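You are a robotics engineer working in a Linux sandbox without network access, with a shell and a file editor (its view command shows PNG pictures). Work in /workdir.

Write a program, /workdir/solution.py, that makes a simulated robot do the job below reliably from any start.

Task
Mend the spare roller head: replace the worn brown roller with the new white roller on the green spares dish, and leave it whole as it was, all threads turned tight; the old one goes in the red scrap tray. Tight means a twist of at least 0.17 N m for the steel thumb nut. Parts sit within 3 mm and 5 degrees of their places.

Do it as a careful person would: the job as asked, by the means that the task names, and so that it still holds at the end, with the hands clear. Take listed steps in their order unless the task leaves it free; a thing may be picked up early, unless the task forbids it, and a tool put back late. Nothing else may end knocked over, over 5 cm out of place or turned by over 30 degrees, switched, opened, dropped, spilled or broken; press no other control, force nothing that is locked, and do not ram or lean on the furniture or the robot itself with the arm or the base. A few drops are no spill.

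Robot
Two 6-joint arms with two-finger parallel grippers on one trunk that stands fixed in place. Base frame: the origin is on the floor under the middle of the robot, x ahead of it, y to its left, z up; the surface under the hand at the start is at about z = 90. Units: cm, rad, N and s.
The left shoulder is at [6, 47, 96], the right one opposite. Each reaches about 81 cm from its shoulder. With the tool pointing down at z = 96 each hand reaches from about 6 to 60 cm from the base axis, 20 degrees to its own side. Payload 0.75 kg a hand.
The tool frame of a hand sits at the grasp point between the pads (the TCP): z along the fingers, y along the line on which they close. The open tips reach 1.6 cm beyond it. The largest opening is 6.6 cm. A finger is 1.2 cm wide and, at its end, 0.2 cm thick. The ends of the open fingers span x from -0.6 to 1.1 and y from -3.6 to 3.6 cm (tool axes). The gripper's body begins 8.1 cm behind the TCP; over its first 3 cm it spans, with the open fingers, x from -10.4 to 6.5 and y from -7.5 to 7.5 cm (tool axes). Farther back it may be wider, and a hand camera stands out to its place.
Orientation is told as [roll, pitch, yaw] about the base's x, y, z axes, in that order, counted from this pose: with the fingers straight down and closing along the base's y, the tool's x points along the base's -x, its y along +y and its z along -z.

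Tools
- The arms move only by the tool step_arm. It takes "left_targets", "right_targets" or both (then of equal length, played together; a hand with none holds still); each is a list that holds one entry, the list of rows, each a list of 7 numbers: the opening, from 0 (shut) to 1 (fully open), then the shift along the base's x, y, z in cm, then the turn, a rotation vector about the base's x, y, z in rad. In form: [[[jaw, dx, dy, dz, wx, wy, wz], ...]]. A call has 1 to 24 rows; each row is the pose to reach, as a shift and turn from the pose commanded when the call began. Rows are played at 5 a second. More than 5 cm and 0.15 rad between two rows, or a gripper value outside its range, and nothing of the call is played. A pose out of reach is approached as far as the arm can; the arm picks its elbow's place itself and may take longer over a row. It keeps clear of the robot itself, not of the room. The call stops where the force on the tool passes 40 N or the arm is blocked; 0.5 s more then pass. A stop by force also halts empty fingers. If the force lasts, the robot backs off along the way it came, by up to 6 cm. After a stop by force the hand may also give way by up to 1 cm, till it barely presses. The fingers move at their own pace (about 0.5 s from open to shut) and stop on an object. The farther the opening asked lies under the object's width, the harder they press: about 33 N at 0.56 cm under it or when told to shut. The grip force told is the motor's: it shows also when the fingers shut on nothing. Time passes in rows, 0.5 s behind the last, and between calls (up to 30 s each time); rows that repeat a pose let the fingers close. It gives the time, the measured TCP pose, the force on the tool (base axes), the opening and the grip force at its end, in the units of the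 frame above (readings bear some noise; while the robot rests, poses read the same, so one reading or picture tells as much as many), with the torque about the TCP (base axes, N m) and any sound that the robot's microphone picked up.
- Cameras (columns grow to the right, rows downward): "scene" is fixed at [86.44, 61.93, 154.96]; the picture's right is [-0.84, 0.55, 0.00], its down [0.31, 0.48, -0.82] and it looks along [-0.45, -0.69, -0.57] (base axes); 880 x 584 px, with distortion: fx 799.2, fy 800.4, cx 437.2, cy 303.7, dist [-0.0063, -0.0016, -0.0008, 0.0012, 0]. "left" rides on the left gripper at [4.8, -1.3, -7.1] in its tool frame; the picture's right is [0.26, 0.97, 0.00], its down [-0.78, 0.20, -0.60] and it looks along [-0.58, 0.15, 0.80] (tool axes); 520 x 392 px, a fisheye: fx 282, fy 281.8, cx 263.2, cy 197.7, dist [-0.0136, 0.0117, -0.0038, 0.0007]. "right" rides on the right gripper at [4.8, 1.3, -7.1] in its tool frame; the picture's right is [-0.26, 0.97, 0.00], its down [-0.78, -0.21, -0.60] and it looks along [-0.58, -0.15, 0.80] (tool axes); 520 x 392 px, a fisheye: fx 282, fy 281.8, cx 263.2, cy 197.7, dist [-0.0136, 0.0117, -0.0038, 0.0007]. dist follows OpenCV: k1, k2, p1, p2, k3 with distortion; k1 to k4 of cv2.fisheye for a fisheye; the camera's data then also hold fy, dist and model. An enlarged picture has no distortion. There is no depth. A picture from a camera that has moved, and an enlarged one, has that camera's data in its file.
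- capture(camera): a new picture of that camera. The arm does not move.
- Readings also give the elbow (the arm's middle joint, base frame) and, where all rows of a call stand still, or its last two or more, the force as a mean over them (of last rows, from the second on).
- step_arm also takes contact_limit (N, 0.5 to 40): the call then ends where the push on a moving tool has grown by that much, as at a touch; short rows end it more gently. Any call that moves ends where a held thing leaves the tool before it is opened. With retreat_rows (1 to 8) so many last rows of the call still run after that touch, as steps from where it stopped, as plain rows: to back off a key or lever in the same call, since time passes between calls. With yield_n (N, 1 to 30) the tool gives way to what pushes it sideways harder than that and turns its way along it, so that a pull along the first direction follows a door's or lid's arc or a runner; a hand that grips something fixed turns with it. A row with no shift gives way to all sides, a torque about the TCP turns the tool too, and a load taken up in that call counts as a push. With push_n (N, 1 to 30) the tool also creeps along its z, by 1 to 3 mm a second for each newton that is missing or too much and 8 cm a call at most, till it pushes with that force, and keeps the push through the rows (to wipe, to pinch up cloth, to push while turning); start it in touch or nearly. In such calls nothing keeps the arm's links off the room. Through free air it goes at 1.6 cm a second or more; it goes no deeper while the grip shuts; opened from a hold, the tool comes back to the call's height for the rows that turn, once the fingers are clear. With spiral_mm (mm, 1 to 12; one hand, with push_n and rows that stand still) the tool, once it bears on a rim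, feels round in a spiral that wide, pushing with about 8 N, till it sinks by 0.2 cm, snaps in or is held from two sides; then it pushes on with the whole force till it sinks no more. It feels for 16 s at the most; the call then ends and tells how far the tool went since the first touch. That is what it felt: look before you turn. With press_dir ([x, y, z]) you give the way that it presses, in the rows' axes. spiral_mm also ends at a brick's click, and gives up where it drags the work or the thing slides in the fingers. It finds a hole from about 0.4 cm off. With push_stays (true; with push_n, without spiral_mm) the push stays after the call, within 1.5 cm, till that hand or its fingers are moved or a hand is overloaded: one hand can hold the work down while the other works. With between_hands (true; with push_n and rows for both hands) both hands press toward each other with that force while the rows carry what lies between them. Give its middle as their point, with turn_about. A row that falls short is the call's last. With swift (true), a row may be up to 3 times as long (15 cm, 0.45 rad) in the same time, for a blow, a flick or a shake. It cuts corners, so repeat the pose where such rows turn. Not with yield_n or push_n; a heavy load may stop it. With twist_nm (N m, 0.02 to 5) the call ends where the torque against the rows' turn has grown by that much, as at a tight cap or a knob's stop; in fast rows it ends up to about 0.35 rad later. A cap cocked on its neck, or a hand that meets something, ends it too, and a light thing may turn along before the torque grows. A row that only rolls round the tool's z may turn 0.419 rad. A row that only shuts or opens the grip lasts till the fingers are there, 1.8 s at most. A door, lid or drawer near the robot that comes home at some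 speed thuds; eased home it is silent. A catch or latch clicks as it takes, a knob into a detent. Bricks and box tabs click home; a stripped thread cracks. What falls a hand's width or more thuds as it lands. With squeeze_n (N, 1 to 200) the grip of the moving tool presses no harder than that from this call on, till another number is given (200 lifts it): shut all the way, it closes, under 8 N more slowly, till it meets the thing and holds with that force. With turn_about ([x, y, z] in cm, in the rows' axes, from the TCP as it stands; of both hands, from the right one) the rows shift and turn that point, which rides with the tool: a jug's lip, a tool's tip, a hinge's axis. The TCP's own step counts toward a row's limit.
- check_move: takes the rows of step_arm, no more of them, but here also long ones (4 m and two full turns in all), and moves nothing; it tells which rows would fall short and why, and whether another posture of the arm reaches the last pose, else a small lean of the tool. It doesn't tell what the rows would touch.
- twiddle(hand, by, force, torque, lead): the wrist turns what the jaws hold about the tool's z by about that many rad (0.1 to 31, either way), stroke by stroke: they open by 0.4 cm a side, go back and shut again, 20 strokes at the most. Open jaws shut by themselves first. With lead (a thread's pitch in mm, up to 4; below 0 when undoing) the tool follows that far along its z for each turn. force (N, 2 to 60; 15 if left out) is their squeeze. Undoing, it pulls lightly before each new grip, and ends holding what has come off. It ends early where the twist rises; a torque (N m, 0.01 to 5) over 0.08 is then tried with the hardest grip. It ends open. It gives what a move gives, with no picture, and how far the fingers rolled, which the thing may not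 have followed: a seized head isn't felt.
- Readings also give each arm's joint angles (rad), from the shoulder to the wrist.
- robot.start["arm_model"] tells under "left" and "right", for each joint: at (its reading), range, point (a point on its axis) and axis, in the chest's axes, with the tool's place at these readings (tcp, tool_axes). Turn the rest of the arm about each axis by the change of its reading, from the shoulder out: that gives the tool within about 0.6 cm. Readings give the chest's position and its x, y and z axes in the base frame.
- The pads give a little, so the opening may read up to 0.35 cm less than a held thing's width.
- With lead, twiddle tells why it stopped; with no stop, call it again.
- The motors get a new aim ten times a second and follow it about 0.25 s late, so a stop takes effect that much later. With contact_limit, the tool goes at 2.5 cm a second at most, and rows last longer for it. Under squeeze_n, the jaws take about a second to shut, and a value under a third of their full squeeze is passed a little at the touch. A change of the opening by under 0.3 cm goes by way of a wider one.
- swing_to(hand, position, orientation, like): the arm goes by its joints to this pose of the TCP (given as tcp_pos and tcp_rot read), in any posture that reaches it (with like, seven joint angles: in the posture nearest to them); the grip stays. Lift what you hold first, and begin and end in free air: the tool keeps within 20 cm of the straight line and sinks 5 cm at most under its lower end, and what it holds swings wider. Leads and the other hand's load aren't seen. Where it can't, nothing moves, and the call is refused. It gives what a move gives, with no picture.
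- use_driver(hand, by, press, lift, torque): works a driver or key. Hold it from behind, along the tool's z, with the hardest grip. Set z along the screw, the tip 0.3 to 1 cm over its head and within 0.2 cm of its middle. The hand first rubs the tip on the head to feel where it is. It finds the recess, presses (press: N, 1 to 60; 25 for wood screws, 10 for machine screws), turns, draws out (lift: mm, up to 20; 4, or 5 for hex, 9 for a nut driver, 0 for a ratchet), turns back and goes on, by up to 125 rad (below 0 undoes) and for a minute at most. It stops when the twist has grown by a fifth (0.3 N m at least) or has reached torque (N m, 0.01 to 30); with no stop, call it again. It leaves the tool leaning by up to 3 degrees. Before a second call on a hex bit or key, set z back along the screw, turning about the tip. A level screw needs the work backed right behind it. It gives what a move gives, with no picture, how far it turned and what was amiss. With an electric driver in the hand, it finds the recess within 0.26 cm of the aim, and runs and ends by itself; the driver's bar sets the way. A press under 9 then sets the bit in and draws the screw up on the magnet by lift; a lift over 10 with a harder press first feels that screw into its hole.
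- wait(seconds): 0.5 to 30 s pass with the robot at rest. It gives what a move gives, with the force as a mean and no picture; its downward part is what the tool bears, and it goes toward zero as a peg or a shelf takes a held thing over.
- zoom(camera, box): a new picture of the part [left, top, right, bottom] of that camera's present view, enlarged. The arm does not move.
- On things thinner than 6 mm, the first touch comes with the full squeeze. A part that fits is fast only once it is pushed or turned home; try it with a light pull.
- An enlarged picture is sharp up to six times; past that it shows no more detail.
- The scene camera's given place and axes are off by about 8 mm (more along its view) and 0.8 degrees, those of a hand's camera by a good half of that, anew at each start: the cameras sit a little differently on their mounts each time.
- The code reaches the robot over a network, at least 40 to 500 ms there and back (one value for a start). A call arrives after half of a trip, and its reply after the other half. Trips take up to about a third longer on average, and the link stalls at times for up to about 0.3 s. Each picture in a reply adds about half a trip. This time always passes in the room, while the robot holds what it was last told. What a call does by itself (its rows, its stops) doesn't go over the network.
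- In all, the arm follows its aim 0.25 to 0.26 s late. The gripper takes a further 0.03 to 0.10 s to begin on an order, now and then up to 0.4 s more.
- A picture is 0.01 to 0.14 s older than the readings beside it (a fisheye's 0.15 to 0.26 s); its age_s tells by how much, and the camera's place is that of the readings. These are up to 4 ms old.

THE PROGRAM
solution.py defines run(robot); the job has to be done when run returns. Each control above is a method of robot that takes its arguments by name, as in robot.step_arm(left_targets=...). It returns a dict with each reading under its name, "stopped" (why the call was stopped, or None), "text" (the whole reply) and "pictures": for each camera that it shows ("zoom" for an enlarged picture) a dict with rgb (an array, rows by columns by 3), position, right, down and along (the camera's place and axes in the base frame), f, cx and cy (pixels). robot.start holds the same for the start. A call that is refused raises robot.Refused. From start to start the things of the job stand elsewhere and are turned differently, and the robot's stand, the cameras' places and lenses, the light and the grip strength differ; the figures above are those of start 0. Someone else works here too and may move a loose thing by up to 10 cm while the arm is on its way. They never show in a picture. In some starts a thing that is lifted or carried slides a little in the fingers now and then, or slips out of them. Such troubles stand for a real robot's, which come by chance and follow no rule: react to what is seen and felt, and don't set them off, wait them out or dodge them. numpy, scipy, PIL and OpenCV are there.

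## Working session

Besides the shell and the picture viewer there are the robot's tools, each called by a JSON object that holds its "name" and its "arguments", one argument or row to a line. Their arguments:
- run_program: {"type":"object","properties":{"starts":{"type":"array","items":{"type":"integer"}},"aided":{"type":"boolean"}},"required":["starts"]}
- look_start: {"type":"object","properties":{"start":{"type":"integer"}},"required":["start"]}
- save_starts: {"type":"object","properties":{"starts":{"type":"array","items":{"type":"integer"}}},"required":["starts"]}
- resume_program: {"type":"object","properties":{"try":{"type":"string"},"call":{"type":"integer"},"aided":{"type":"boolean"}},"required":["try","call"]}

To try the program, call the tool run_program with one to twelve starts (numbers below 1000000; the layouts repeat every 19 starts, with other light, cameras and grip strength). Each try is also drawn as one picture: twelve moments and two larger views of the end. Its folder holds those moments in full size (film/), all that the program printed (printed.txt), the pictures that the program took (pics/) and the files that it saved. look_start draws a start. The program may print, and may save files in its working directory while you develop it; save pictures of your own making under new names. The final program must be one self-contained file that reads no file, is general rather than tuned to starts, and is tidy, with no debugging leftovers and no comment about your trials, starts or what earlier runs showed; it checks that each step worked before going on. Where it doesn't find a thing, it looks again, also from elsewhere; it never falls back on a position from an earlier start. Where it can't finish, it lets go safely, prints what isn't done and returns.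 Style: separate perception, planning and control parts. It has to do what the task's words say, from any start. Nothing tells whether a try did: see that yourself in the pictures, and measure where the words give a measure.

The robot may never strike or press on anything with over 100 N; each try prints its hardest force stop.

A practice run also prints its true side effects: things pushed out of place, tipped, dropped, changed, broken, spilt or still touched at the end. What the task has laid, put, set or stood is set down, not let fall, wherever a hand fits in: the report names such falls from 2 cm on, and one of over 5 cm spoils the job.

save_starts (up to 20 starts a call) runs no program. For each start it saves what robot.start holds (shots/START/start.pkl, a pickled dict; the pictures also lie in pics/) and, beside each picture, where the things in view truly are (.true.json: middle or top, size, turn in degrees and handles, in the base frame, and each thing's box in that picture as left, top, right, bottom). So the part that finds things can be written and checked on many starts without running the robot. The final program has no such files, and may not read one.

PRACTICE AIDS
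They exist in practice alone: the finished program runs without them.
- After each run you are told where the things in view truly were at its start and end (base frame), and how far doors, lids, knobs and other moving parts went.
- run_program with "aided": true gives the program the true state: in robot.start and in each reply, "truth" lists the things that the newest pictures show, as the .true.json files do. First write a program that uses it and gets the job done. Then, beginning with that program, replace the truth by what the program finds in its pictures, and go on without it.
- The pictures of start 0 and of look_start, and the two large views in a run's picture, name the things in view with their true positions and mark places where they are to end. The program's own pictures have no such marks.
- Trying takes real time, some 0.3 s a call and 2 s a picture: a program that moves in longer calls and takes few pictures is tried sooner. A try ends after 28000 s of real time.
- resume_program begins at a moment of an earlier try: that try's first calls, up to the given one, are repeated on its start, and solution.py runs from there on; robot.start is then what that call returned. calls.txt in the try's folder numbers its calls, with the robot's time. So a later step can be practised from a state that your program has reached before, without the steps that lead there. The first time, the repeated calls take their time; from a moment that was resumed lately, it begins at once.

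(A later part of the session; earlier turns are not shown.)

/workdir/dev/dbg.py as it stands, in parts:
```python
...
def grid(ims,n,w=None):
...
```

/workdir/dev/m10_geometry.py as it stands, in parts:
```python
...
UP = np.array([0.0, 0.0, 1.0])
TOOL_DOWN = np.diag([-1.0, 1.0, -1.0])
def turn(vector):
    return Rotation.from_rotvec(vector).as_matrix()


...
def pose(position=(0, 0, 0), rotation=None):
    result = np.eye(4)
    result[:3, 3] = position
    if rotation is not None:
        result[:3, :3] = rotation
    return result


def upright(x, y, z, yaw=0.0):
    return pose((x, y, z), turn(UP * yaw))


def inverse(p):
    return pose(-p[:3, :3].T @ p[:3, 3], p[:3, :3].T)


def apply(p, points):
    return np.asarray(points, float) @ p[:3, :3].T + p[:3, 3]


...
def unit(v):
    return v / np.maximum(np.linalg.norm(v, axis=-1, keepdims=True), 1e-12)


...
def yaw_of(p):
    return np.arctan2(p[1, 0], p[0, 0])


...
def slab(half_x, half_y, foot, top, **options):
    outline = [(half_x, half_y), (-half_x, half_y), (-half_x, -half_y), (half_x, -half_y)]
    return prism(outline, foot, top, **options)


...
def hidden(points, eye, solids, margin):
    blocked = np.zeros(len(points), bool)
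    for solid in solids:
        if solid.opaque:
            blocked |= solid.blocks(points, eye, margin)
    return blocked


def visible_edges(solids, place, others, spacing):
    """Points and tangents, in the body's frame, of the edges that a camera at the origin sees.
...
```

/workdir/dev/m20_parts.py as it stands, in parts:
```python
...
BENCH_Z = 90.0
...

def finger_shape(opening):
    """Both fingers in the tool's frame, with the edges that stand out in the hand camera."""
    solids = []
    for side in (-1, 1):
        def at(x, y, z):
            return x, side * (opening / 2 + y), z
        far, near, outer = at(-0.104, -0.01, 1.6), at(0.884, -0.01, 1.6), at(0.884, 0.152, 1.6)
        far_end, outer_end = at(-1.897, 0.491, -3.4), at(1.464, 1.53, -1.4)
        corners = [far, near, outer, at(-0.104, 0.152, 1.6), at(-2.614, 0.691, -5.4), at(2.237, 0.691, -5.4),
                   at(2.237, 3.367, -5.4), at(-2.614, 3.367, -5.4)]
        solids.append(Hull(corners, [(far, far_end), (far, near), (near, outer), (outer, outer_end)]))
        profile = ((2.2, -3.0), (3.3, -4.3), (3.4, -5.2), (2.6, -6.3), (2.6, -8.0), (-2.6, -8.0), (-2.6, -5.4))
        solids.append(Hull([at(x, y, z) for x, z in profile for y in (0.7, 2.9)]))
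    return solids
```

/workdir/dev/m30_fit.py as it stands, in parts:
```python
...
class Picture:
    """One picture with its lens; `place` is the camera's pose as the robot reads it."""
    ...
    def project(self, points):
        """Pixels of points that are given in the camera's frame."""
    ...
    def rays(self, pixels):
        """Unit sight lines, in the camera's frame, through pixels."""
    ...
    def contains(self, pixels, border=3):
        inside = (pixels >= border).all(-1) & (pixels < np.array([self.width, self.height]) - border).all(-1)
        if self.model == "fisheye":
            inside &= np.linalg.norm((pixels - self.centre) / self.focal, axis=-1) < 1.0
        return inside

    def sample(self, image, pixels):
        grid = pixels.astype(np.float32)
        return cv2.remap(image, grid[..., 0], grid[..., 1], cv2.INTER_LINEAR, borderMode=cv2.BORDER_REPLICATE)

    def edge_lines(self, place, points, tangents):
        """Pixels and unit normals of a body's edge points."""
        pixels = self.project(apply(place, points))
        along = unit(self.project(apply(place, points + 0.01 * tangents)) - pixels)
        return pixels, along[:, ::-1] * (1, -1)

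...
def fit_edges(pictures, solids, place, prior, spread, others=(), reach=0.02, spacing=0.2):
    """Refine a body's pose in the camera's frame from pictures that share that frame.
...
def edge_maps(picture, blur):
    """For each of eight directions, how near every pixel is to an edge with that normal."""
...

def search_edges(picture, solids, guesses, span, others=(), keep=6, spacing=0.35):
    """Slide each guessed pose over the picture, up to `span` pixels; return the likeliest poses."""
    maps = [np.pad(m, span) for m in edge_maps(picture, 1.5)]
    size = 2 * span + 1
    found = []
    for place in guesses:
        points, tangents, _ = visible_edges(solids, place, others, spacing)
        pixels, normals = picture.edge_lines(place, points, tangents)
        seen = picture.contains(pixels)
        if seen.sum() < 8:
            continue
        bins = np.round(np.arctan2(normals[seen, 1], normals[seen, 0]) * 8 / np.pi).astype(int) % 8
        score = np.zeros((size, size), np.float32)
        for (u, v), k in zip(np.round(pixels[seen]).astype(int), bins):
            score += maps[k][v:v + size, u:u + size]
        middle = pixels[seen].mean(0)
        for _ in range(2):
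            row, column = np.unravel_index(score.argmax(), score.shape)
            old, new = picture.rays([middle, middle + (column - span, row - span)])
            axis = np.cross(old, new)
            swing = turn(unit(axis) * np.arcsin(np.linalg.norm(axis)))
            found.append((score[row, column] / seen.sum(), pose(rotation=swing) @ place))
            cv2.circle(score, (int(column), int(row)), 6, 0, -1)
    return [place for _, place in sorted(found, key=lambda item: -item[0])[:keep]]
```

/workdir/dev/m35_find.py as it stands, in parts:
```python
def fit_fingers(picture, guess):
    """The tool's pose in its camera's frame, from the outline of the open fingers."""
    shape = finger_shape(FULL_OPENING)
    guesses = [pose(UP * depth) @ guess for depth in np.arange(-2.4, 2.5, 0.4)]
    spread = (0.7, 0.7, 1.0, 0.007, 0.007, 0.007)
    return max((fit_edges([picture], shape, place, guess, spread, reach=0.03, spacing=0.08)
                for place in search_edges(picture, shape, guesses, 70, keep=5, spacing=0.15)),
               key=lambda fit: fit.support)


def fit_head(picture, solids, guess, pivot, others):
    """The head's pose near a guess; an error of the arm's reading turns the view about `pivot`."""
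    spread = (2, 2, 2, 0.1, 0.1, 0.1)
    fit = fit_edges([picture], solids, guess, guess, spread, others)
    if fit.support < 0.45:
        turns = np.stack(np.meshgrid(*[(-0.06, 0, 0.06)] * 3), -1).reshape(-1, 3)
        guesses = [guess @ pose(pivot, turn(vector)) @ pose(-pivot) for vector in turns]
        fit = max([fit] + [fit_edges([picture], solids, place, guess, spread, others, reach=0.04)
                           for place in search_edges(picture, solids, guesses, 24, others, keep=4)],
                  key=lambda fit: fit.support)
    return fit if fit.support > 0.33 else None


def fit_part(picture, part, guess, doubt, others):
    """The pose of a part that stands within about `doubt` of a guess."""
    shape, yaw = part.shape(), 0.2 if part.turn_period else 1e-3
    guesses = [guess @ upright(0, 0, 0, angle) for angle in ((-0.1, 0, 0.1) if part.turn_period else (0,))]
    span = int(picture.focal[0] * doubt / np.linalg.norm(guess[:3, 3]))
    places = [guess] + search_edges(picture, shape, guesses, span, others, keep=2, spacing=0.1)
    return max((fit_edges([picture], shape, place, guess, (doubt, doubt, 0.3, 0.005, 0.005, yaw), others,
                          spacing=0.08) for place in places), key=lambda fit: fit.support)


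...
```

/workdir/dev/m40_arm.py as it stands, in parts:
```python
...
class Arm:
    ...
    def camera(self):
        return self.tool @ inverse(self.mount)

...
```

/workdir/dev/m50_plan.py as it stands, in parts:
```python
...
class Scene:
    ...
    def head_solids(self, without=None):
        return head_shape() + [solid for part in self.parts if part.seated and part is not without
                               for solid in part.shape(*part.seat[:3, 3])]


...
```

View /workdir/v/a.png

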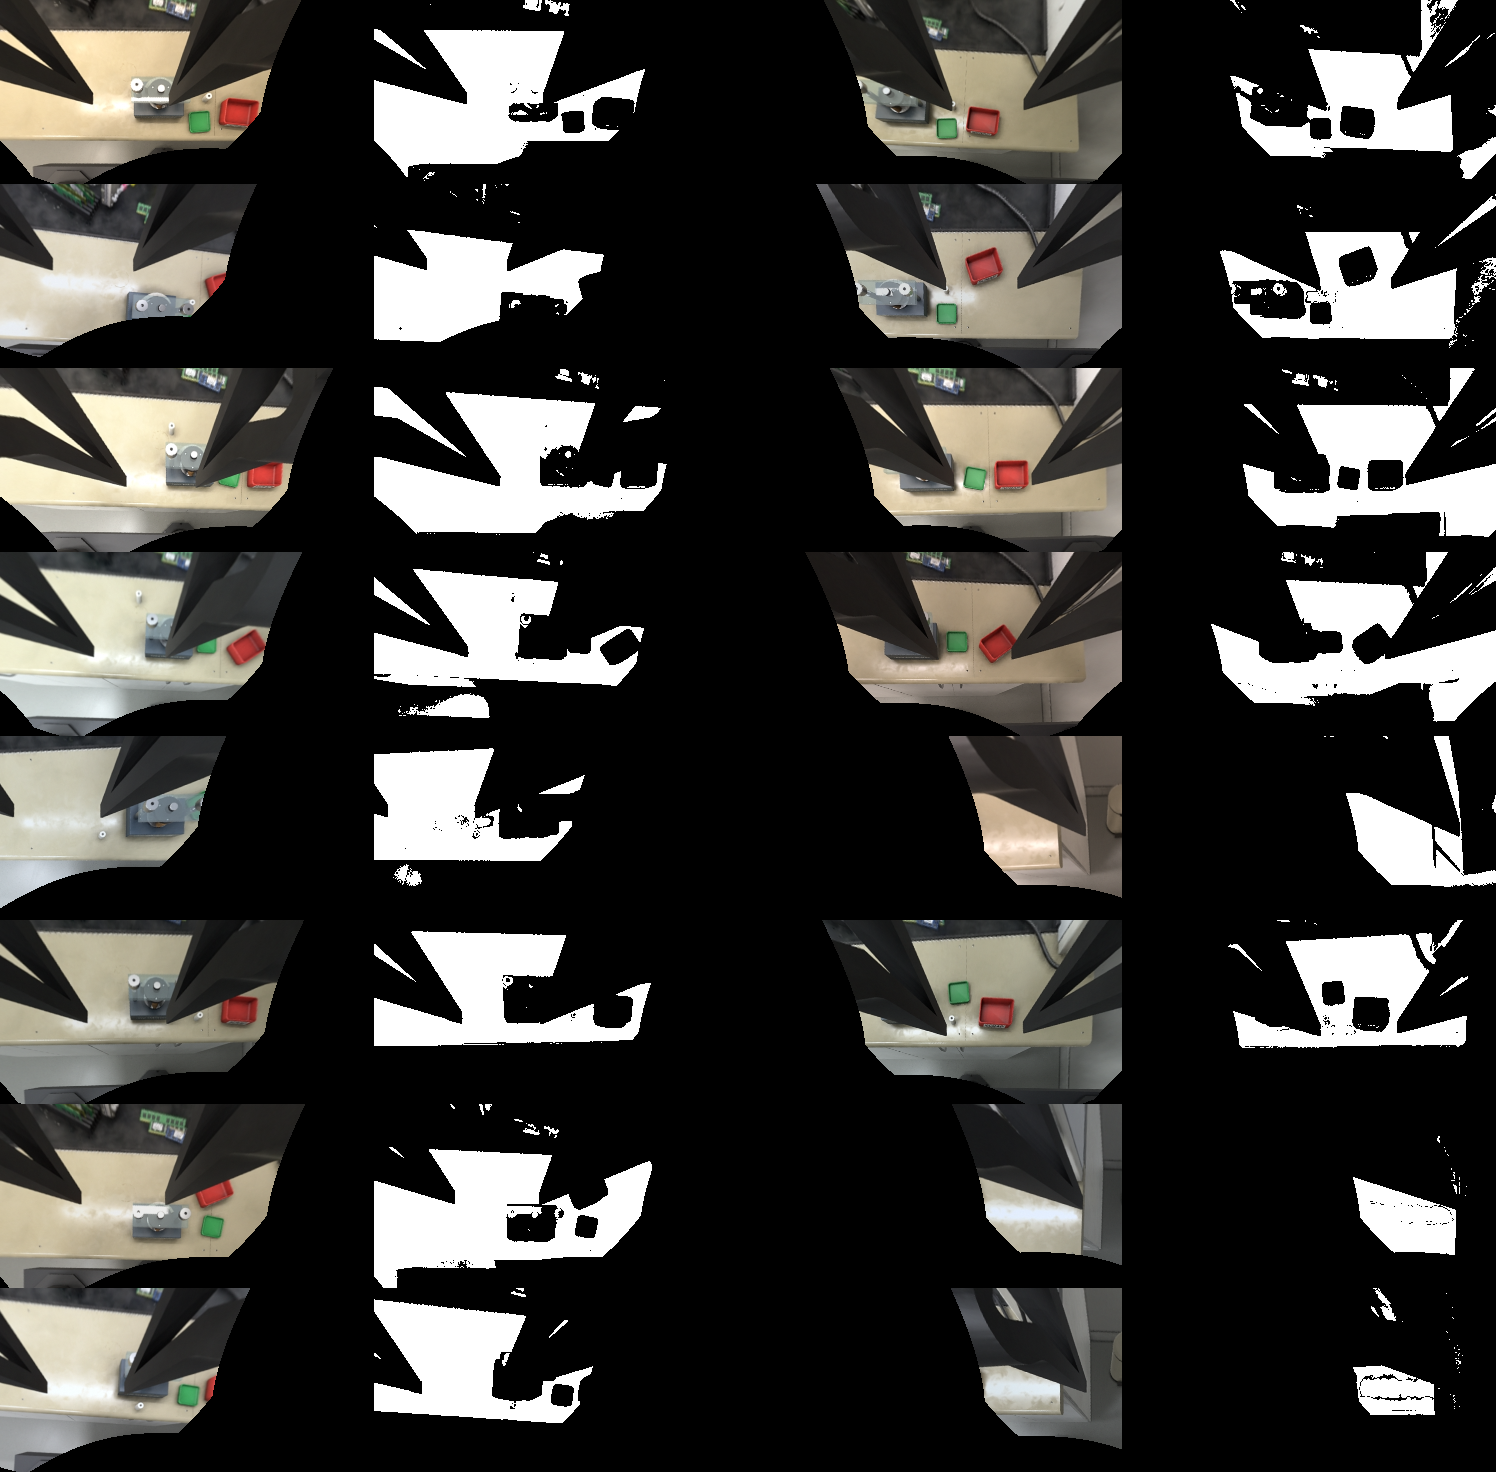

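```bash
cd /workdir/dev; python3 - <<'EOF'
s=open('m30_fit.py').read()
a=s.index("def search_edges(")
s=s[:a]+'''def search_edges(picture, solids, guesses, doubt, others=(), keep=6, spacing=0.35, blur=1.5):
    """Slide each guessed pose over the picture, by up to `doubt` across the view; return the likeliest poses."""
    pad = 160
    maps = [np.pad(m, pad) for m in edge_maps(picture, blur)]
    found = []
    for place in guesses:
        points, tangents, _ = visible_edges(solids, place, others, spacing)
        pixels, normals = picture.edge_lines(place, points, tangents)
        seen = picture.contains(pixels)
        if seen.sum() < 8:
            continue
        span = min(int(picture.focal[0] * doubt / np.linalg.norm(apply(place, points.mean(0)))) + 1, pad)
        size = 2 * span + 1
        bins = np.round(np.arctan2(normals[seen, 1], normals[seen, 0]) * 8 / np.pi).astype(int) % 8
        score = np.zeros((size, size), np.float32)
        for (u, v), k in zip(np.round(pixels[seen]).astype(int) + pad - span, bins):
            score += maps[k][v:v + size, u:u + size]
        middle = pixels[seen].mean(0)
        for _ in range(2):
            row, column = np.unravel_index(score.argmax(), score.shape)
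            old, new = picture.rays([middle, middle + (column - span, row - span)])
            axis = np.cross(old, new)
            swing = turn(unit(axis) * np.arcsin(np.linalg.norm(axis)))
            found.append((score[row, column], seen.sum(), pose(rotation=swing) @ place))
            cv2.circle(score, (int(column), int(row)), 6, 0, -1)
    usual = 0.7 * max([count for _, count, _ in found], default=0)
    return [place for _, _, place in sorted(found, key=lambda item: -item[0] / max(item[1], usual))[:keep]]
'''
open('m30_fit.py','w').write(s)
s=open('m35_find.py').read()
s=s.replace("search_edges(picture, shape, guesses, 70, keep=5, spacing=0.15)","search_edges(picture, shape, guesses, 1.2, keep=5, spacing=0.15)")
s=s.replace("search_edges(picture, solids, guesses, 24, others, keep=4)","search_edges(picture, solids, guesses, 1.8, others, keep=4)")
s=s.replace("    span = int(picture.focal[0] * doubt / np.linalg.norm(guess[:3, 3]))\n","").replace("guesses, span, others, keep=2","guesses, doubt, others, keep=2")
open('m35_find.py','w').write(s)
EOF
python3 - <<'EOF'
import json,glob
for f in sorted(glob.glob('/workdir/runs/021_start0/pics/*zoom*.json'))[:3]:
    d=json.load(open(f)); print(f,{k:d[k] for k in d if k in('f','cx','cy','width','height')})
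j=json.load(open('/workdir/shots/2/pics/000_right.true.json')); print([t for t in (j if isinstance(j,list) else j['things']) if 'tray' in t['name'] or 'dish' in t['name']])
import pickle,numpy as np
for s in range(19):
    d=pickle.load(open(f'/workdir/shots/{s}/start.pkl','rb')); print(s,np.round(d['left_tcp_pos']),np.round(d['left_tcp_rot'],1),np.round(d['right_tcp_pos']),np.round(d['right_tcp_rot'],1))
EOF
cd /workdir; python3 -c "
import cv2
ims=[]
for s,c in((2,'right'),(8,'right'),(14,'right')):
    import json
    j=json.load(open(f'shots/{s}/pics/000_{c}.true.json')); t=[t for t in (j if isinstance(j,list) else j['things']) if 'tray' in t['name'] and 'centre' in t][0]
    l,tp,r,b=t['box']; cx,cy=int((l+r)/2),int((tp+b)/2); im=cv2.imread(f'shots/{s}/pics/000_{c}.png')[cy-55:cy+55,cx-55:cx+55]; ims.append(cv2.resize(im,(440,440),interpolation=cv2.INTER_CUBIC))
import numpy as np; cv2.imwrite('v/a.png',np.hstack(ims))"
```

```text
/workdir/runs/021_start0/pics/003_zoom.json {'f': 388.9, 'cx': 262.5, 'cy': 261.3}
/workdir/runs/021_start0/pics/037_zoom.json {'f': 818.3, 'cx': 235.0, 'cy': 376.6}
/workdir/runs/021_start0/pics/084_zoom.json {'f': 814.1, 'cx': 236.8, 'cy': 371.3}
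[{'name': 'red scrap tray', 'top': [42.6, -8.2, 90.4], 'size': [8.2, 6.2], 'yaw': -70.0}, {'name': 'green spares dish', 'centre': [29.5, 2.5, 90.4], 'size': [6.0, 6.0, 0.9], 'yaw': -90.0, 'tilt': 0, 'foot_top_z': [90.0, 90.9], 'box': [304, 43, 368, 110]}, {'name': 'red scrap tray', 'centre': [42.6, -8.2, 91.2], 'size': [9.0, 7.0, 2.5], 'yaw': -70.0, 'tilt': 0, 'foot_top_z': [90.0, 92.5], 'box': [223, 162, 311, 238]}]
0 [ 30.  19. 112.] [ 0.  0. -0.] [ 28.  -7. 112.] [-0.  0.  0.]
1 [ 28.  22. 112.] [ 0.  0. -0.] [ 28.  -7. 112.] [-0.  0.  0.]
2 [ 35.  30. 112.] [0. 0. 0.] [ 29.  -4. 112.] [-0.  0.  0.]
3 [ 29.  20. 112.] [ 0.  0. -0.] [ 27. -10. 112.] [-0.  0.  0.]
4 [ 27.  11. 112.] [ 0.  0. -0.] [ 27.  -9. 112.] [-0.  0.  0.]
5 [ 31.  28. 115.] [0. 0. 0.] [ 30. -47. 116.] [-0.  0.  0.]
6 [ 26.  13. 115.] [ 0.  0. -0.] [ 28.  -8. 112.] [-0.  0.  0.]
7 [ 26.  12. 112.] [ 0.  0. -0.] [ 26. -13. 112.] [-0.  0.  0.]
8 [ 30.  18. 112.] [ 0.  0. -0.] [ 29.  -4. 112.] [ 0. -0.  0.]
9 [ 32.  27. 112.] [ 0.  0. -0.] [ 30. -47. 116.] [0. 0. 0.]
10 [ 26.  13. 112.] [ 0.  0. -0.] [ 27. -10. 112.] [-0.  0.  0.]
11 [ 29.  21. 115.] [ 0.  0. -0.] [ 29.  -4. 111.] [-0.  0.  0.]
12 [ 35.  41. 115.] [0. 0. 0.] [ 30. -47. 116.] [0. 0. 0.]
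13 [ 31.  17. 112.] [ 0.  0. -0.] [ 28.  -5. 112.] [-0.  0.  0.]
14 [ 29.  20. 115.] [ 0.  0. -0.] [ 28.  -6. 112.] [-0.  0.  0.]
15 [ 29.  21. 116.] [ 0.  0. -0.] [ 30. -47. 116.] [ 0.  0. -0.]
16 [ 28.   9. 112.] [ 0.  0. -0.] [ 27. -10. 115.] [-0.  0.  0.]
17 [ 38.  43. 112.] [0. 0. 0.] [ 30. -47. 116.] [ 0.  0. -0.]
18 [ 31.  34. 112.] [0. 0. 0.] [ 30. -47. 116.] [ 0.  0. -0.]
```

View /workdir/v/a.png

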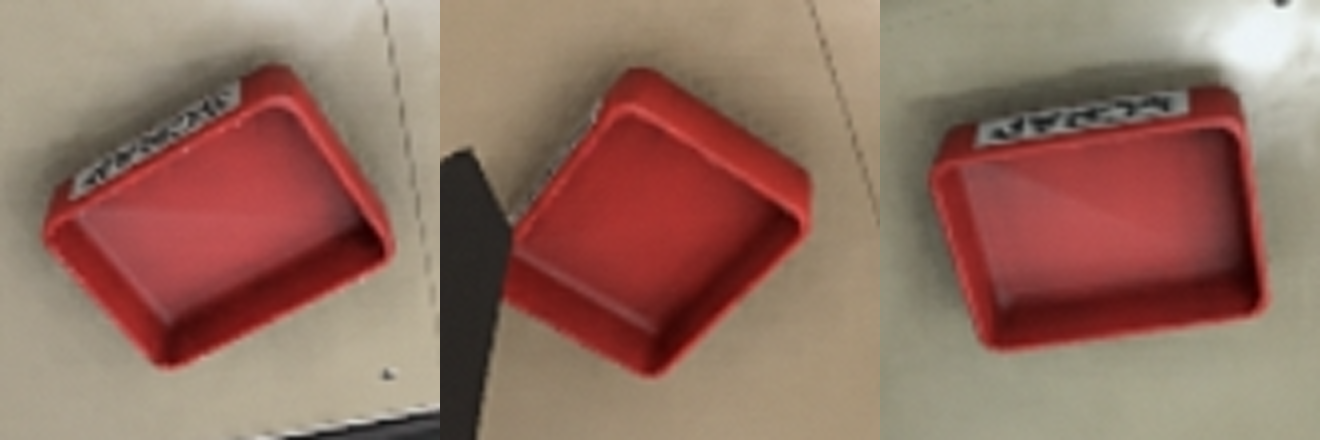

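```bash
cd /workdir/dev; python3 - <<'EOF'
s=open('m30_fit.py').read()
s=s.replace('''def search_edges(picture, solids, guesses, doubt, others=(), keep=6, spacing=0.35, blur=1.5):
    """Slide each guessed pose over the picture, by up to `doubt` across the view; return the likeliest poses."""
''','''def search_edges(picture, solids, guesses, doubt, others=(), keep=6, spacing=0.35, blur=1.5, up=None):
    """Slide each guessed pose over the picture, by up to `doubt` across the view; return the likeliest poses.

    With `up`, the vertical in the camera's frame, the body keeps its height; else it swings about the camera.
    """
''')
s=s.replace('''        span = min(int(picture.focal[0] * doubt / np.linalg.norm(apply(place, points.mean(0)))) + 1, pad)
''','''        middle = apply(place, points[seen].mean(0))
        span = min(int(picture.focal[0] * doubt / np.linalg.norm(middle)) + 1, pad)
''')
s=s.replace('''        middle = pixels[seen].mean(0)
''','')
s=s.replace('''            old, new = picture.rays([middle, middle + (column - span, row - span)])
            axis = np.cross(old, new)
            swing = turn(unit(axis) * np.arcsin(np.linalg.norm(axis)))
            found.append((score[row, column], seen.sum(), pose(rotation=swing) @ place))
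''','''            ray = picture.rays(picture.project(middle) + (column - span, row - span))
            if up is None:
                slide = pose(rotation=turn(np.cross(unit(middle), ray)))
            else:
                slide = pose(ray * (middle @ up) / min(ray @ up, -0.05) - middle)
            found.append((score[row, column], seen.sum(), slide @ place))
''')
s=s.replace("    return [place for _, _, place in sorted(found, key=lambda item: -item[0] / max(item[1], usual))[:keep]]\n",'''    best = []
    for _, _, place in sorted(found, key=lambda item: -item[0] / max(item[1], usual)):
        if len(best) < keep and all(np.abs(place - other).max() > 0.05 * (1 + 3 * (up is not None)) for other in best):
            best.append(place)
    return best
''')
open('m30_fit.py','w').write(s)
s=open('m20_parts.py').read()
s=s.replace('''def finger_shape(''','''def tray_shape():
    return [slab(3.5, 4.5, 0, 2.5, edges="top foot"), slab(3.15, 4.15, 2.4, 2.5, edges="top", opaque=False)]


def finger_shape(''')
open('m20_parts.py','w').write(s)
EOF
cat > m36_view.py <<'EOF'


# ======================================================================================
# Perception: the bench as seen from above, and the search for things on it
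# ======================================================================================

CELL = 0.4
CELLS = np.stack(np.meshgrid(np.arange(14, 72, CELL), np.arange(-56, 68, CELL), [BENCH_Z], indexing="ij"), -1)[:, :, 0]


def disc(radius):
    size = 2 * int(radius / CELL) + 1
    return cv2.getStructuringElement(cv2.MORPH_ELLIPSE, (size, size))


def share_near(mask, radius):
    kernel = disc(radius).astype(np.float32)
    return cv2.filter2D(mask.astype(np.float32), -1, kernel / kernel.sum(), borderType=cv2.BORDER_CONSTANT)


def cell_of(point):
    index = np.round((np.asarray(point)[:2] - CELLS[0, 0, :2]) / CELL).astype(int)
    return tuple(index.clip(0, np.array(CELLS.shape[:2]) - 1))


def is_red(rgb):
    red, green, blue = np.moveaxis(rgb.astype(np.float32), -1, 0)
    return (red > 1.5 * green) & (red > 1.5 * blue) & (red > 70)


class View:
    """A picture taken from the pose `camera`, laid out on the bench's cells; `others` may hide things in it."""

    def __init__(self, picture, camera, others):
        self.picture, self.camera, self.others = picture, camera, others
        points = apply(inverse(camera), CELLS)
        pixels = picture.project(points)
        self.seen = picture.contains(pixels) & (np.linalg.norm(points, axis=-1) < 2.0 * (camera[2, 3] - BENCH_Z))
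        for solids, place, margin in others:
            back = inverse(place)
            self.seen[self.seen] = ~hidden(apply(back, points[self.seen]), back[:3, 3], solids, margin)
        self.colours = picture.sample(cv2.GaussianBlur(picture.rgb, (0, 0), 0.8), pixels)
        high, low = self.colours.max(-1).astype(np.float32), self.colours.min(-1)
        rough = cv2.morphologyEx(self.colours, cv2.MORPH_GRADIENT, disc(CELL)).max(-1) > 30
        self.bare = self.seen & (high > 115) & (low > 0.58 * high) & ~rough

    def spots(self, wanted, step):
        """One point for each square of the bench that holds some wanted cells in view."""
        points = CELLS[wanted & self.seen]
        _, square, counts = np.unique(points // step, axis=0, return_inverse=True, return_counts=True)
        return [points[square.ravel() == k].mean(0) for k in np.flatnonzero(counts > 8)]

    def scan(self, shape, stances, wanted, step, keep, **options):
        """The likeliest poses, in the base frame, of a body on the wanted cells."""
        back = inverse(self.camera)
        guesses = [back @ pose(spot) @ stance for spot in self.spots(wanted, step) for stance in stances]
        places = search_edges(self.picture, shape, guesses, 0.7 * step, self.others, keep, up=back[:3, 2], **options)
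        return [self.camera @ place for place in places]


def turned(stance, period, step):
    return [upright(0, 0, 0, yaw) @ stance for yaw in np.arange(0, max(period - 0.01, 0.01), step)]


def find_head(view, solids):
    """The head's pose in the camera's frame: a dark block with bare bench around it."""
    wanted = (share_near(view.seen & ~view.bare, 2.5) > 0.7) & (share_near(view.bare, 10) > 0.3)
    blocks = view.scan(solids[:1], turned(np.eye(4), np.pi, np.pi / 16), wanted, 5.0, 4, spacing=0.5, blur=2.5)
    guesses = [inverse(view.camera) @ block @ upright(0, 0, 0, yaw) for block in blocks for yaw in (0, np.pi)]
    fits = [fit_head(view.picture, solids, guess, UP * 3, view.others) for guess in guesses]
    return max([fit for fit in fits if fit and fit.count > 200], key=lambda fit: fit.support, default=None)


def find_tray(view):
    """The pose, in the base frame, of a red box of the tray's size."""
    red, shape, best = is_red(view.colours) & view.seen, tray_shape(), None
    for place in view.scan(shape, turned(np.eye(4), np.pi, np.pi / 16), share_near(red, 2.0) > 0.7, 4.0, 3, blur=2.0):
        guess = inverse(view.camera) @ place
        fit = fit_edges([view.picture], shape, guess, guess, (1, 1, 0.3, 0.01, 0.01, 0.2), view.others, reach=0.03)
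        if fit.support > 0.45 and fit.count > 120 and (best is None or fit.support > best.support):
            best = fit
    return None if best is None else view.camera @ best.place
EOF
cat > sc2.py <<'EOF'
from dbg import *
import time
sc=Scene()
for s in range(int(sys.argv[1]),19,2):
    d=pickle.load(open(f'../shots/{s}/start.pkl','rb'))
    for c in('left','right'):
        j=json.load(open(f'../shots/{s}/pics/000_{c}.true.json')); T={t['name']:t for t in (j if isinstance(j,list) else j['things']) if 'centre' in t}
        pic=Picture(d['pictures'][c]); tool=pose(d[c+'_tcp_pos'],Rotation.from_euler('xyz',d[c+'_tcp_rot']).as_matrix()@TOOL_DOWN)
        t0=time.time(); v=View(pic,pic.place,[(finger_shape(6.6),inverse(pic.place)@tool,0.3)])
        f=find_head(v,sc.head_solids()); t1=time.time(); t=find_tray(v); t2=time.time()
        def err(p,n): return None if n not in T else np.round(p[:2,3]-T[n]['centre'][:2],1)
        hs='-' if f is None else '%.2f %d %s yaw %.0f'%(f.support,f.count,err(pic.place@f.place,'spare roller head'),np.degrees(yaw_of(pic.place@f.place)))
        print(s,c[0],'head','spare roller head' in T,hs,'%.1fs'%(t1-t0),'| tray','red scrap tray' in T,None if t is None else err(t,'red scrap tray'),'%.1fs'%(t2-t1))
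EOF
export OMP_NUM_THREADS=1 OPENBLAS_NUM_THREADS=1; python3 sc2.py 0 > /tmp/a & python3 sc2.py 1 >/tmp/b; wait; sort -n /tmp/a /tmp/b
```

```text
0 l head True - 7.6s | tray True [1.7 0.3] 0.2s
0 r head True - 8.2s | tray True [-1.9 -0.4] 0.3s
1 l head True 0.49 1082 [-1.1 -0.1] yaw -2 6.4s | tray True None 0.1s
1 r head True 0.36 346 [-17.4 -49.2] yaw 178 7.1s | tray True [0.  1.5] 0.2s
2 l head True 0.53 297 [-15.7  35.3] yaw 178 5.4s | tray True None 0.1s
2 r head True 0.59 754 [1.9 0. ] yaw -1 5.7s | tray True [ 1.1 -0.4] 0.2s
3 l head True 0.44 587 [-27.4  30. ] yaw 180 6.6s | tray True None 0.0s
3 r head True 0.45 386 [-5.8 -4.5] yaw 3 6.5s | tray True [-1.6 -0.5] 0.2s
4 l head True 0.62 768 [1.3 0.4] yaw -1 4.8s | tray True None 0.0s
4 r head True 0.47 324 [-1.2  0.8] yaw -1 6.5s | tray True [-0.3  1.6] 0.3s
5 l head True 0.49 467 [-31.9  23.1] yaw 176 6.3s | tray True None 0.1s
5 r head True - 7.3s | tray True None 0.0s
6 l head True 0.52 1161 [0.7 0. ] yaw 1 5.1s | tray True None 0.0s
6 r head True 0.50 282 [-31.5 -47.8] yaw 178 5.1s | tray True [-1.5 -1.7] 0.3s
7 l head True - 7.4s | tray True None 0.0s
7 r head True - 7.8s | tray True [ 0.8 -1.7] 0.3s
8 l head True 0.49 544 [-26.7  28.9] yaw 178 6.2s | tray True None 0.0s
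8 r head True - 2.7s | tray True [-0.7  1.1] 0.3s
9 l head True 0.65 233 [-33.3  33.9] yaw -180 4.0s | tray False None 0.1s
9 r head True - 8.8s | tray False None 0.0s
10 l head True 0.54 750 [3.  0.4] yaw -2 3.3s | tray True None 0.0s
10 r head True 0.53 975 [-1.4  1. ] yaw 6 6.2s | tray True [-0.7  1.8] 0.3s
11 l head True 0.41 535 [-33.3  23.6] yaw -178 8.4s | tray True None 0.0s
11 r head True - 8.8s | tray True [ 1.3 -2. ] 0.3s
12 l head True 0.63 327 [ 0.7 -1.4] yaw 1 4.6s | tray False None 0.0s
12 r head True - 8.8s | tray False None 0.0s
13 l head True 0.61 448 [-22.3  26. ] yaw -177 4.7s | tray True None 0.0s
13 r head True 0.73 309 [-0.9  2. ] yaw 4 6.6s | tray True [-0.2  1.6] 0.5s
14 l head True - 9.0s | tray True None 0.1s
14 r head True - 9.5s | tray True [ 0.3 -1.5] 0.4s
15 l head True - 10.1s | tray True None 0.0s
15 r head True - 7.9s | tray True None 0.0s
16 l head True 0.60 802 [-0.8 -1.8] yaw 2 7.9s | tray True None 0.0s
16 r head True 0.63 216 [-0.  -1.1] yaw -8 2.7s | tray True [2.1 0.1] 0.3s
17 l head True 0.54 904 [ 0.4 -0.5] yaw 0 4.5s | tray False None 0.1s
17 r head True - 7.6s | tray False None 0.0s
18 l head True 0.52 225 [-1.1 -0.4] yaw -3 7.4s | tray False None 0.1s
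18 r head True - 7.8s | tray False None 0.0s
```

```bash
cd /workdir/dev; python3 - <<'EOF'
s=open('m36_view.py').read()
a=s.index("def find_head("); b=s.index("def find_tray(")
s=s[:a]+'''def find_head(view, solids):
    """The head's pose in the camera's frame: a dull block with bare bench around it."""
    dull = view.seen & ~view.bare & ~view.vivid
    score = share_near(dull, 4) + 0.5 * share_near(view.bare, 14, 10) - 1.5 * share_near(dull, 14, 10)
    middle = CELLS[np.unravel_index(score.argmax(), score.shape)]
    wanted = np.linalg.norm(CELLS - middle, axis=-1) < 4.5
    blocks = view.scan(solids[:2], turned(np.eye(4), np.pi, np.pi / 16), wanted, 5.0, 3, spacing=0.5, blur=2.5)
    guesses = [inverse(view.camera) @ block @ upright(0, 0, 0, yaw) for block in blocks for yaw in (0, np.pi)]
    fits = [fit_head(view.picture, solids, guess, UP * 3, view.others) for guess in guesses if score.max() > 0.6]
    return max([fit for fit in fits if fit and fit.count > 200], key=lambda fit: fit.support, default=None)


'''+s[b:]
s=s.replace('''def share_near(mask, radius):
    kernel = disc(radius).astype(np.float32)
''','''def share_near(mask, radius, inner=0.0):
    """For each cell, the share of the cells in a ring around it that the mask holds."""
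    steps = np.arange(-int(radius / CELL), int(radius / CELL) + 1) * CELL
    distance = np.hypot(steps, steps[:, None])
    kernel = ((distance >= inner) & (distance <= radius)).astype(np.float32)
''')
s=s.replace('''def disc(radius):
    size = 2 * int(radius / CELL) + 1
    return cv2.getStructuringElement(cv2.MORPH_ELLIPSE, (size, size))


''','')
s=s.replace("cv2.MORPH_GRADIENT, disc(CELL))","cv2.MORPH_GRADIENT, np.ones((3, 3)))")
s=s.replace("        self.bare = self.seen & (high > 115) & (low > 0.58 * high) & ~rough\n","        self.vivid = low < 0.58 * high\n        self.bare = self.seen & (high > 115) & ~self.vivid & ~rough\n        self.score=None\n")
s=s.replace("    middle = CELLS[np.unravel","    view.score=score\n    middle = CELLS[np.unravel")
open('m36_view.py','w').write(s)
s=open('sc2.py').read()
s=s.replace("print(s,c[0],'head','spare roller head' in T,hs,","pk=CELLS[np.unravel_index(v.score.argmax(),v.score.shape)]; print(s,c[0],'pk %.2f'%v.score.max(),err(pose(pk),'spare roller head'),hs,")
s=s.replace(",'| tray','red scrap tray' in T,None if t is None else err(t,'red scrap tray'),'%.1fs'%(t2-t1))",")")
open('sc2.py','w').write(s)
EOF
export OMP_NUM_THREADS=1 OPENBLAS_NUM_THREADS=1; python3 sc2.py 0 > /tmp/a & python3 sc2.py 1 >/tmp/b; wait; sort -n /tmp/a /tmp/b
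```

```text
0 l pk 1.00 [4.  4.2] 0.57 877 [ 0.8 -0.3] yaw 0 4.9s
0 r pk 0.97 [ -4.8 -61. ] - 6.5s
1 l pk 0.95 [-16.2  29.4] 0.37 496 [-18.5  21.8] yaw 178 6.7s
1 r pk 0.99 [-13.8 -37.8] 0.38 797 [-15.1 -33.9] yaw -180 7.5s
2 l pk 0.99 [1.8 6.2] 0.50 973 [-0.9  2.6] yaw -4 4.2s
2 r pk 1.16 [  3.4 -56.2] - 6.0s
3 l pk 1.08 [-25.8  30.8] 0.44 462 [-27.2  28.7] yaw -180 7.9s
3 r pk 0.86 [ 21.4 -38.8] - 8.2s
4 l pk 0.92 [-20.4  31.4] - 6.1s
4 r pk 0.87 [-4.   3.8] 0.61 276 [-0.4  2.6] yaw 3 2.3s
5 l pk 0.87 [-2.8  3.6] - 11.7s
5 r pk 0.69 [-18.4 -52. ] - 11.0s
6 l pk 0.98 [-26.2  25.2] - 6.2s
6 r pk 1.02 [-20.6 -37.2] - 8.0s
7 l pk 0.88 [26.4 24.6] - 6.1s
7 r pk 0.91 [-18.8 -38.2] - 6.4s
8 l pk 1.07 [-25.4  31.2] 0.49 546 [-26.7  29.1] yaw 178 4.1s
8 r pk 0.97 [-19.8 -33.2] - 7.3s
9 l pk 0.93 [-6.4  9.8] - 6.5s
9 r pk 0.82 [ 16.  -66.6] - 7.1s
10 l pk 0.97 [6.2 4.2] 0.54 750 [3.  0.3] yaw -2 3.5s
10 r pk 0.94 [-14.2 -46.2] - 7.3s
11 l pk 0.91 [-31.2  26.2] 0.44 626 [-34.1  25.5] yaw -178 6.7s
11 r pk 0.91 [-26.8 -45.4] 0.42 217 [-31.3 -50.1] yaw 1 6.1s
12 l pk 0.96 [25.  39.6] 0.34 723 [30.3 49.6] yaw 93 6.1s
12 r pk 0.65 [ -3.8 -68.4] - 6.2s
13 l pk 1.03 [4.4 4.8] 0.56 779 [1.1 0.6] yaw 3 4.1s
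13 r pk 0.90 [-4.   2.8] 0.73 308 [-0.9  1.9] yaw 4 2.3s
14 l pk 1.08 [-25.8  30.2] - 5.9s
14 r pk 0.99 [ 24.6 -16.2] - 6.4s
15 l pk 1.05 [-15.4  31. ] - 6.3s
15 r pk 0.78 [ 34.6 -63.4] - 6.8s
16 l pk 0.88 [2.4 3.4] 0.60 802 [-0.8 -1.8] yaw 2 5.7s
16 r pk 0.87 [ 27.2 -11.4] - 6.0s
17 l pk 0.93 [-0.8  3.2] 0.54 904 [ 0.4 -0.5] yaw 0 1.0s
17 r pk 0.81 [ 27.2 -69.2] - 6.4s
18 l pk 1.10 [-25.  34.] 0.49 329 [-26.6  24.1] yaw 177 5.5s
18 r pk 0.75 [ 21. -68.] - 7.4s
```

```bash
cd /workdir/dev; cat > sc3.py <<'EOF'
from dbg import *
ims=[]
for s in range(19):
    d=pickle.load(open(f'../shots/{s}/start.pkl','rb'))
    for c in('left','right'):
        j=json.load(open(f'../shots/{s}/pics/000_{c}.true.json')); T={t['name']:t for t in (j if isinstance(j,list) else j['things']) if 'centre' in t}
        pic=Picture(d['pictures'][c]); tool=pose(d[c+'_tcp_pos'],Rotation.from_euler('xyz',d[c+'_tcp_rot']).as_matrix()@TOOL_DOWN)
        v=View(pic,pic.place,[(finger_shape(6.6),inverse(pic.place)@tool,0.3)])
        col=cv2.blur(v.colours,(3,3)).astype(np.float32)+10; blue=np.log(col[...,2]/col[...,0])
        ref=np.median(blue[v.bare]); b=blue-ref
        m=v.seen&~v.vivid&~v.bare
        sc=cv2.GaussianBlur((np.clip(b-0.15,0,0.25)*m).astype(np.float32),(0,0),2.5/CELL)
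        pk=CELLS[np.unravel_index(sc.argmax(),sc.shape)]
        print(s,c[0],'ref %.2f pk %.3f'%(ref,sc.max()),np.round(pk[:2]-T['spare roller head']['centre'][:2]),end=' | ' if c=='left' else '\n')
        ims.append(cv2.applyColorMap((np.clip(b/0.5,0,1)*255*v.seen).astype(np.uint8)[::-1,::-1],cv2.COLORMAP_JET))
cv2.imwrite('../v/a.png',grid(ims[:30],5))
EOF
python3 sc3.py
```

```text
0 l ref -0.32 pk 0.113 [28. -5.] | 0 r ref -0.26 pk 0.084 [ 22. -12.]
1 l ref -0.13 pk 0.090 [-3. -3.] | 1 r ref -0.19 pk 0.082 [ 29. -37.]
2 l ref -0.13 pk 0.058 [39. 35.] | 2 r ref -0.18 pk 0.093 [ 29. -10.]
3 l ref -0.20 pk 0.103 [29. -3.] | 3 r ref -0.18 pk 0.115 [25. -9.]
4 l ref -0.18 pk 0.086 [27. -5.] | 4 r ref -0.26 pk 0.122 [26. -4.]
5 l ref -0.14 pk 0.034 [-1.  3.] | 5 r ref -0.11 pk 0.000 [-34. -76.]
6 l ref -0.04 pk 0.056 [24. -4.] | 6 r ref -0.07 pk 0.044 [ 23. -10.]
7 l ref -0.29 pk 0.077 [29. -6.] | 7 r ref -0.30 pk 0.132 [ 27. -10.]
8 l ref -0.10 pk 0.077 [-1.  5.] | 8 r ref -0.28 pk 0.124 [23. -4.]
9 l ref -0.09 pk 0.054 [24.  0.] | 9 r ref -0.06 pk 0.000 [-34. -71.]
10 l ref -0.16 pk 0.090 [33. -5.] | 10 r ref -0.19 pk 0.086 [-3. -1.]
11 l ref -0.09 pk 0.061 [24. -2.] | 11 r ref -0.10 pk 0.000 [-34. -71.]
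12 l ref -0.10 pk 0.130 [-0. -0.] | 12 r ref -0.18 pk 0.000 [-29. -76.]
13 l ref -0.22 pk 0.077 [27. -2.] | 13 r ref -0.26 pk 0.092 [25. -5.]
14 l ref -0.17 pk 0.160 [29. -4.] | 14 r ref -0.15 pk 0.115 [ 26. -10.]
15 l ref -0.23 pk 0.089 [28. -4.] | 15 r ref 0.00 pk 0.000 [-19. -71.]
16 l ref -0.12 pk 0.093 [24. -5.] | 16 r ref -0.09 pk 0.112 [28. -5.]
17 l ref -0.22 pk 0.122 [-1.  3.] | 17 r ref -0.16 pk 0.000 [-24. -76.]
18 l ref -0.12 pk 0.058 [-4. -4.] | 18 r ref -0.02 pk 0.000 [-29. -76.]
```

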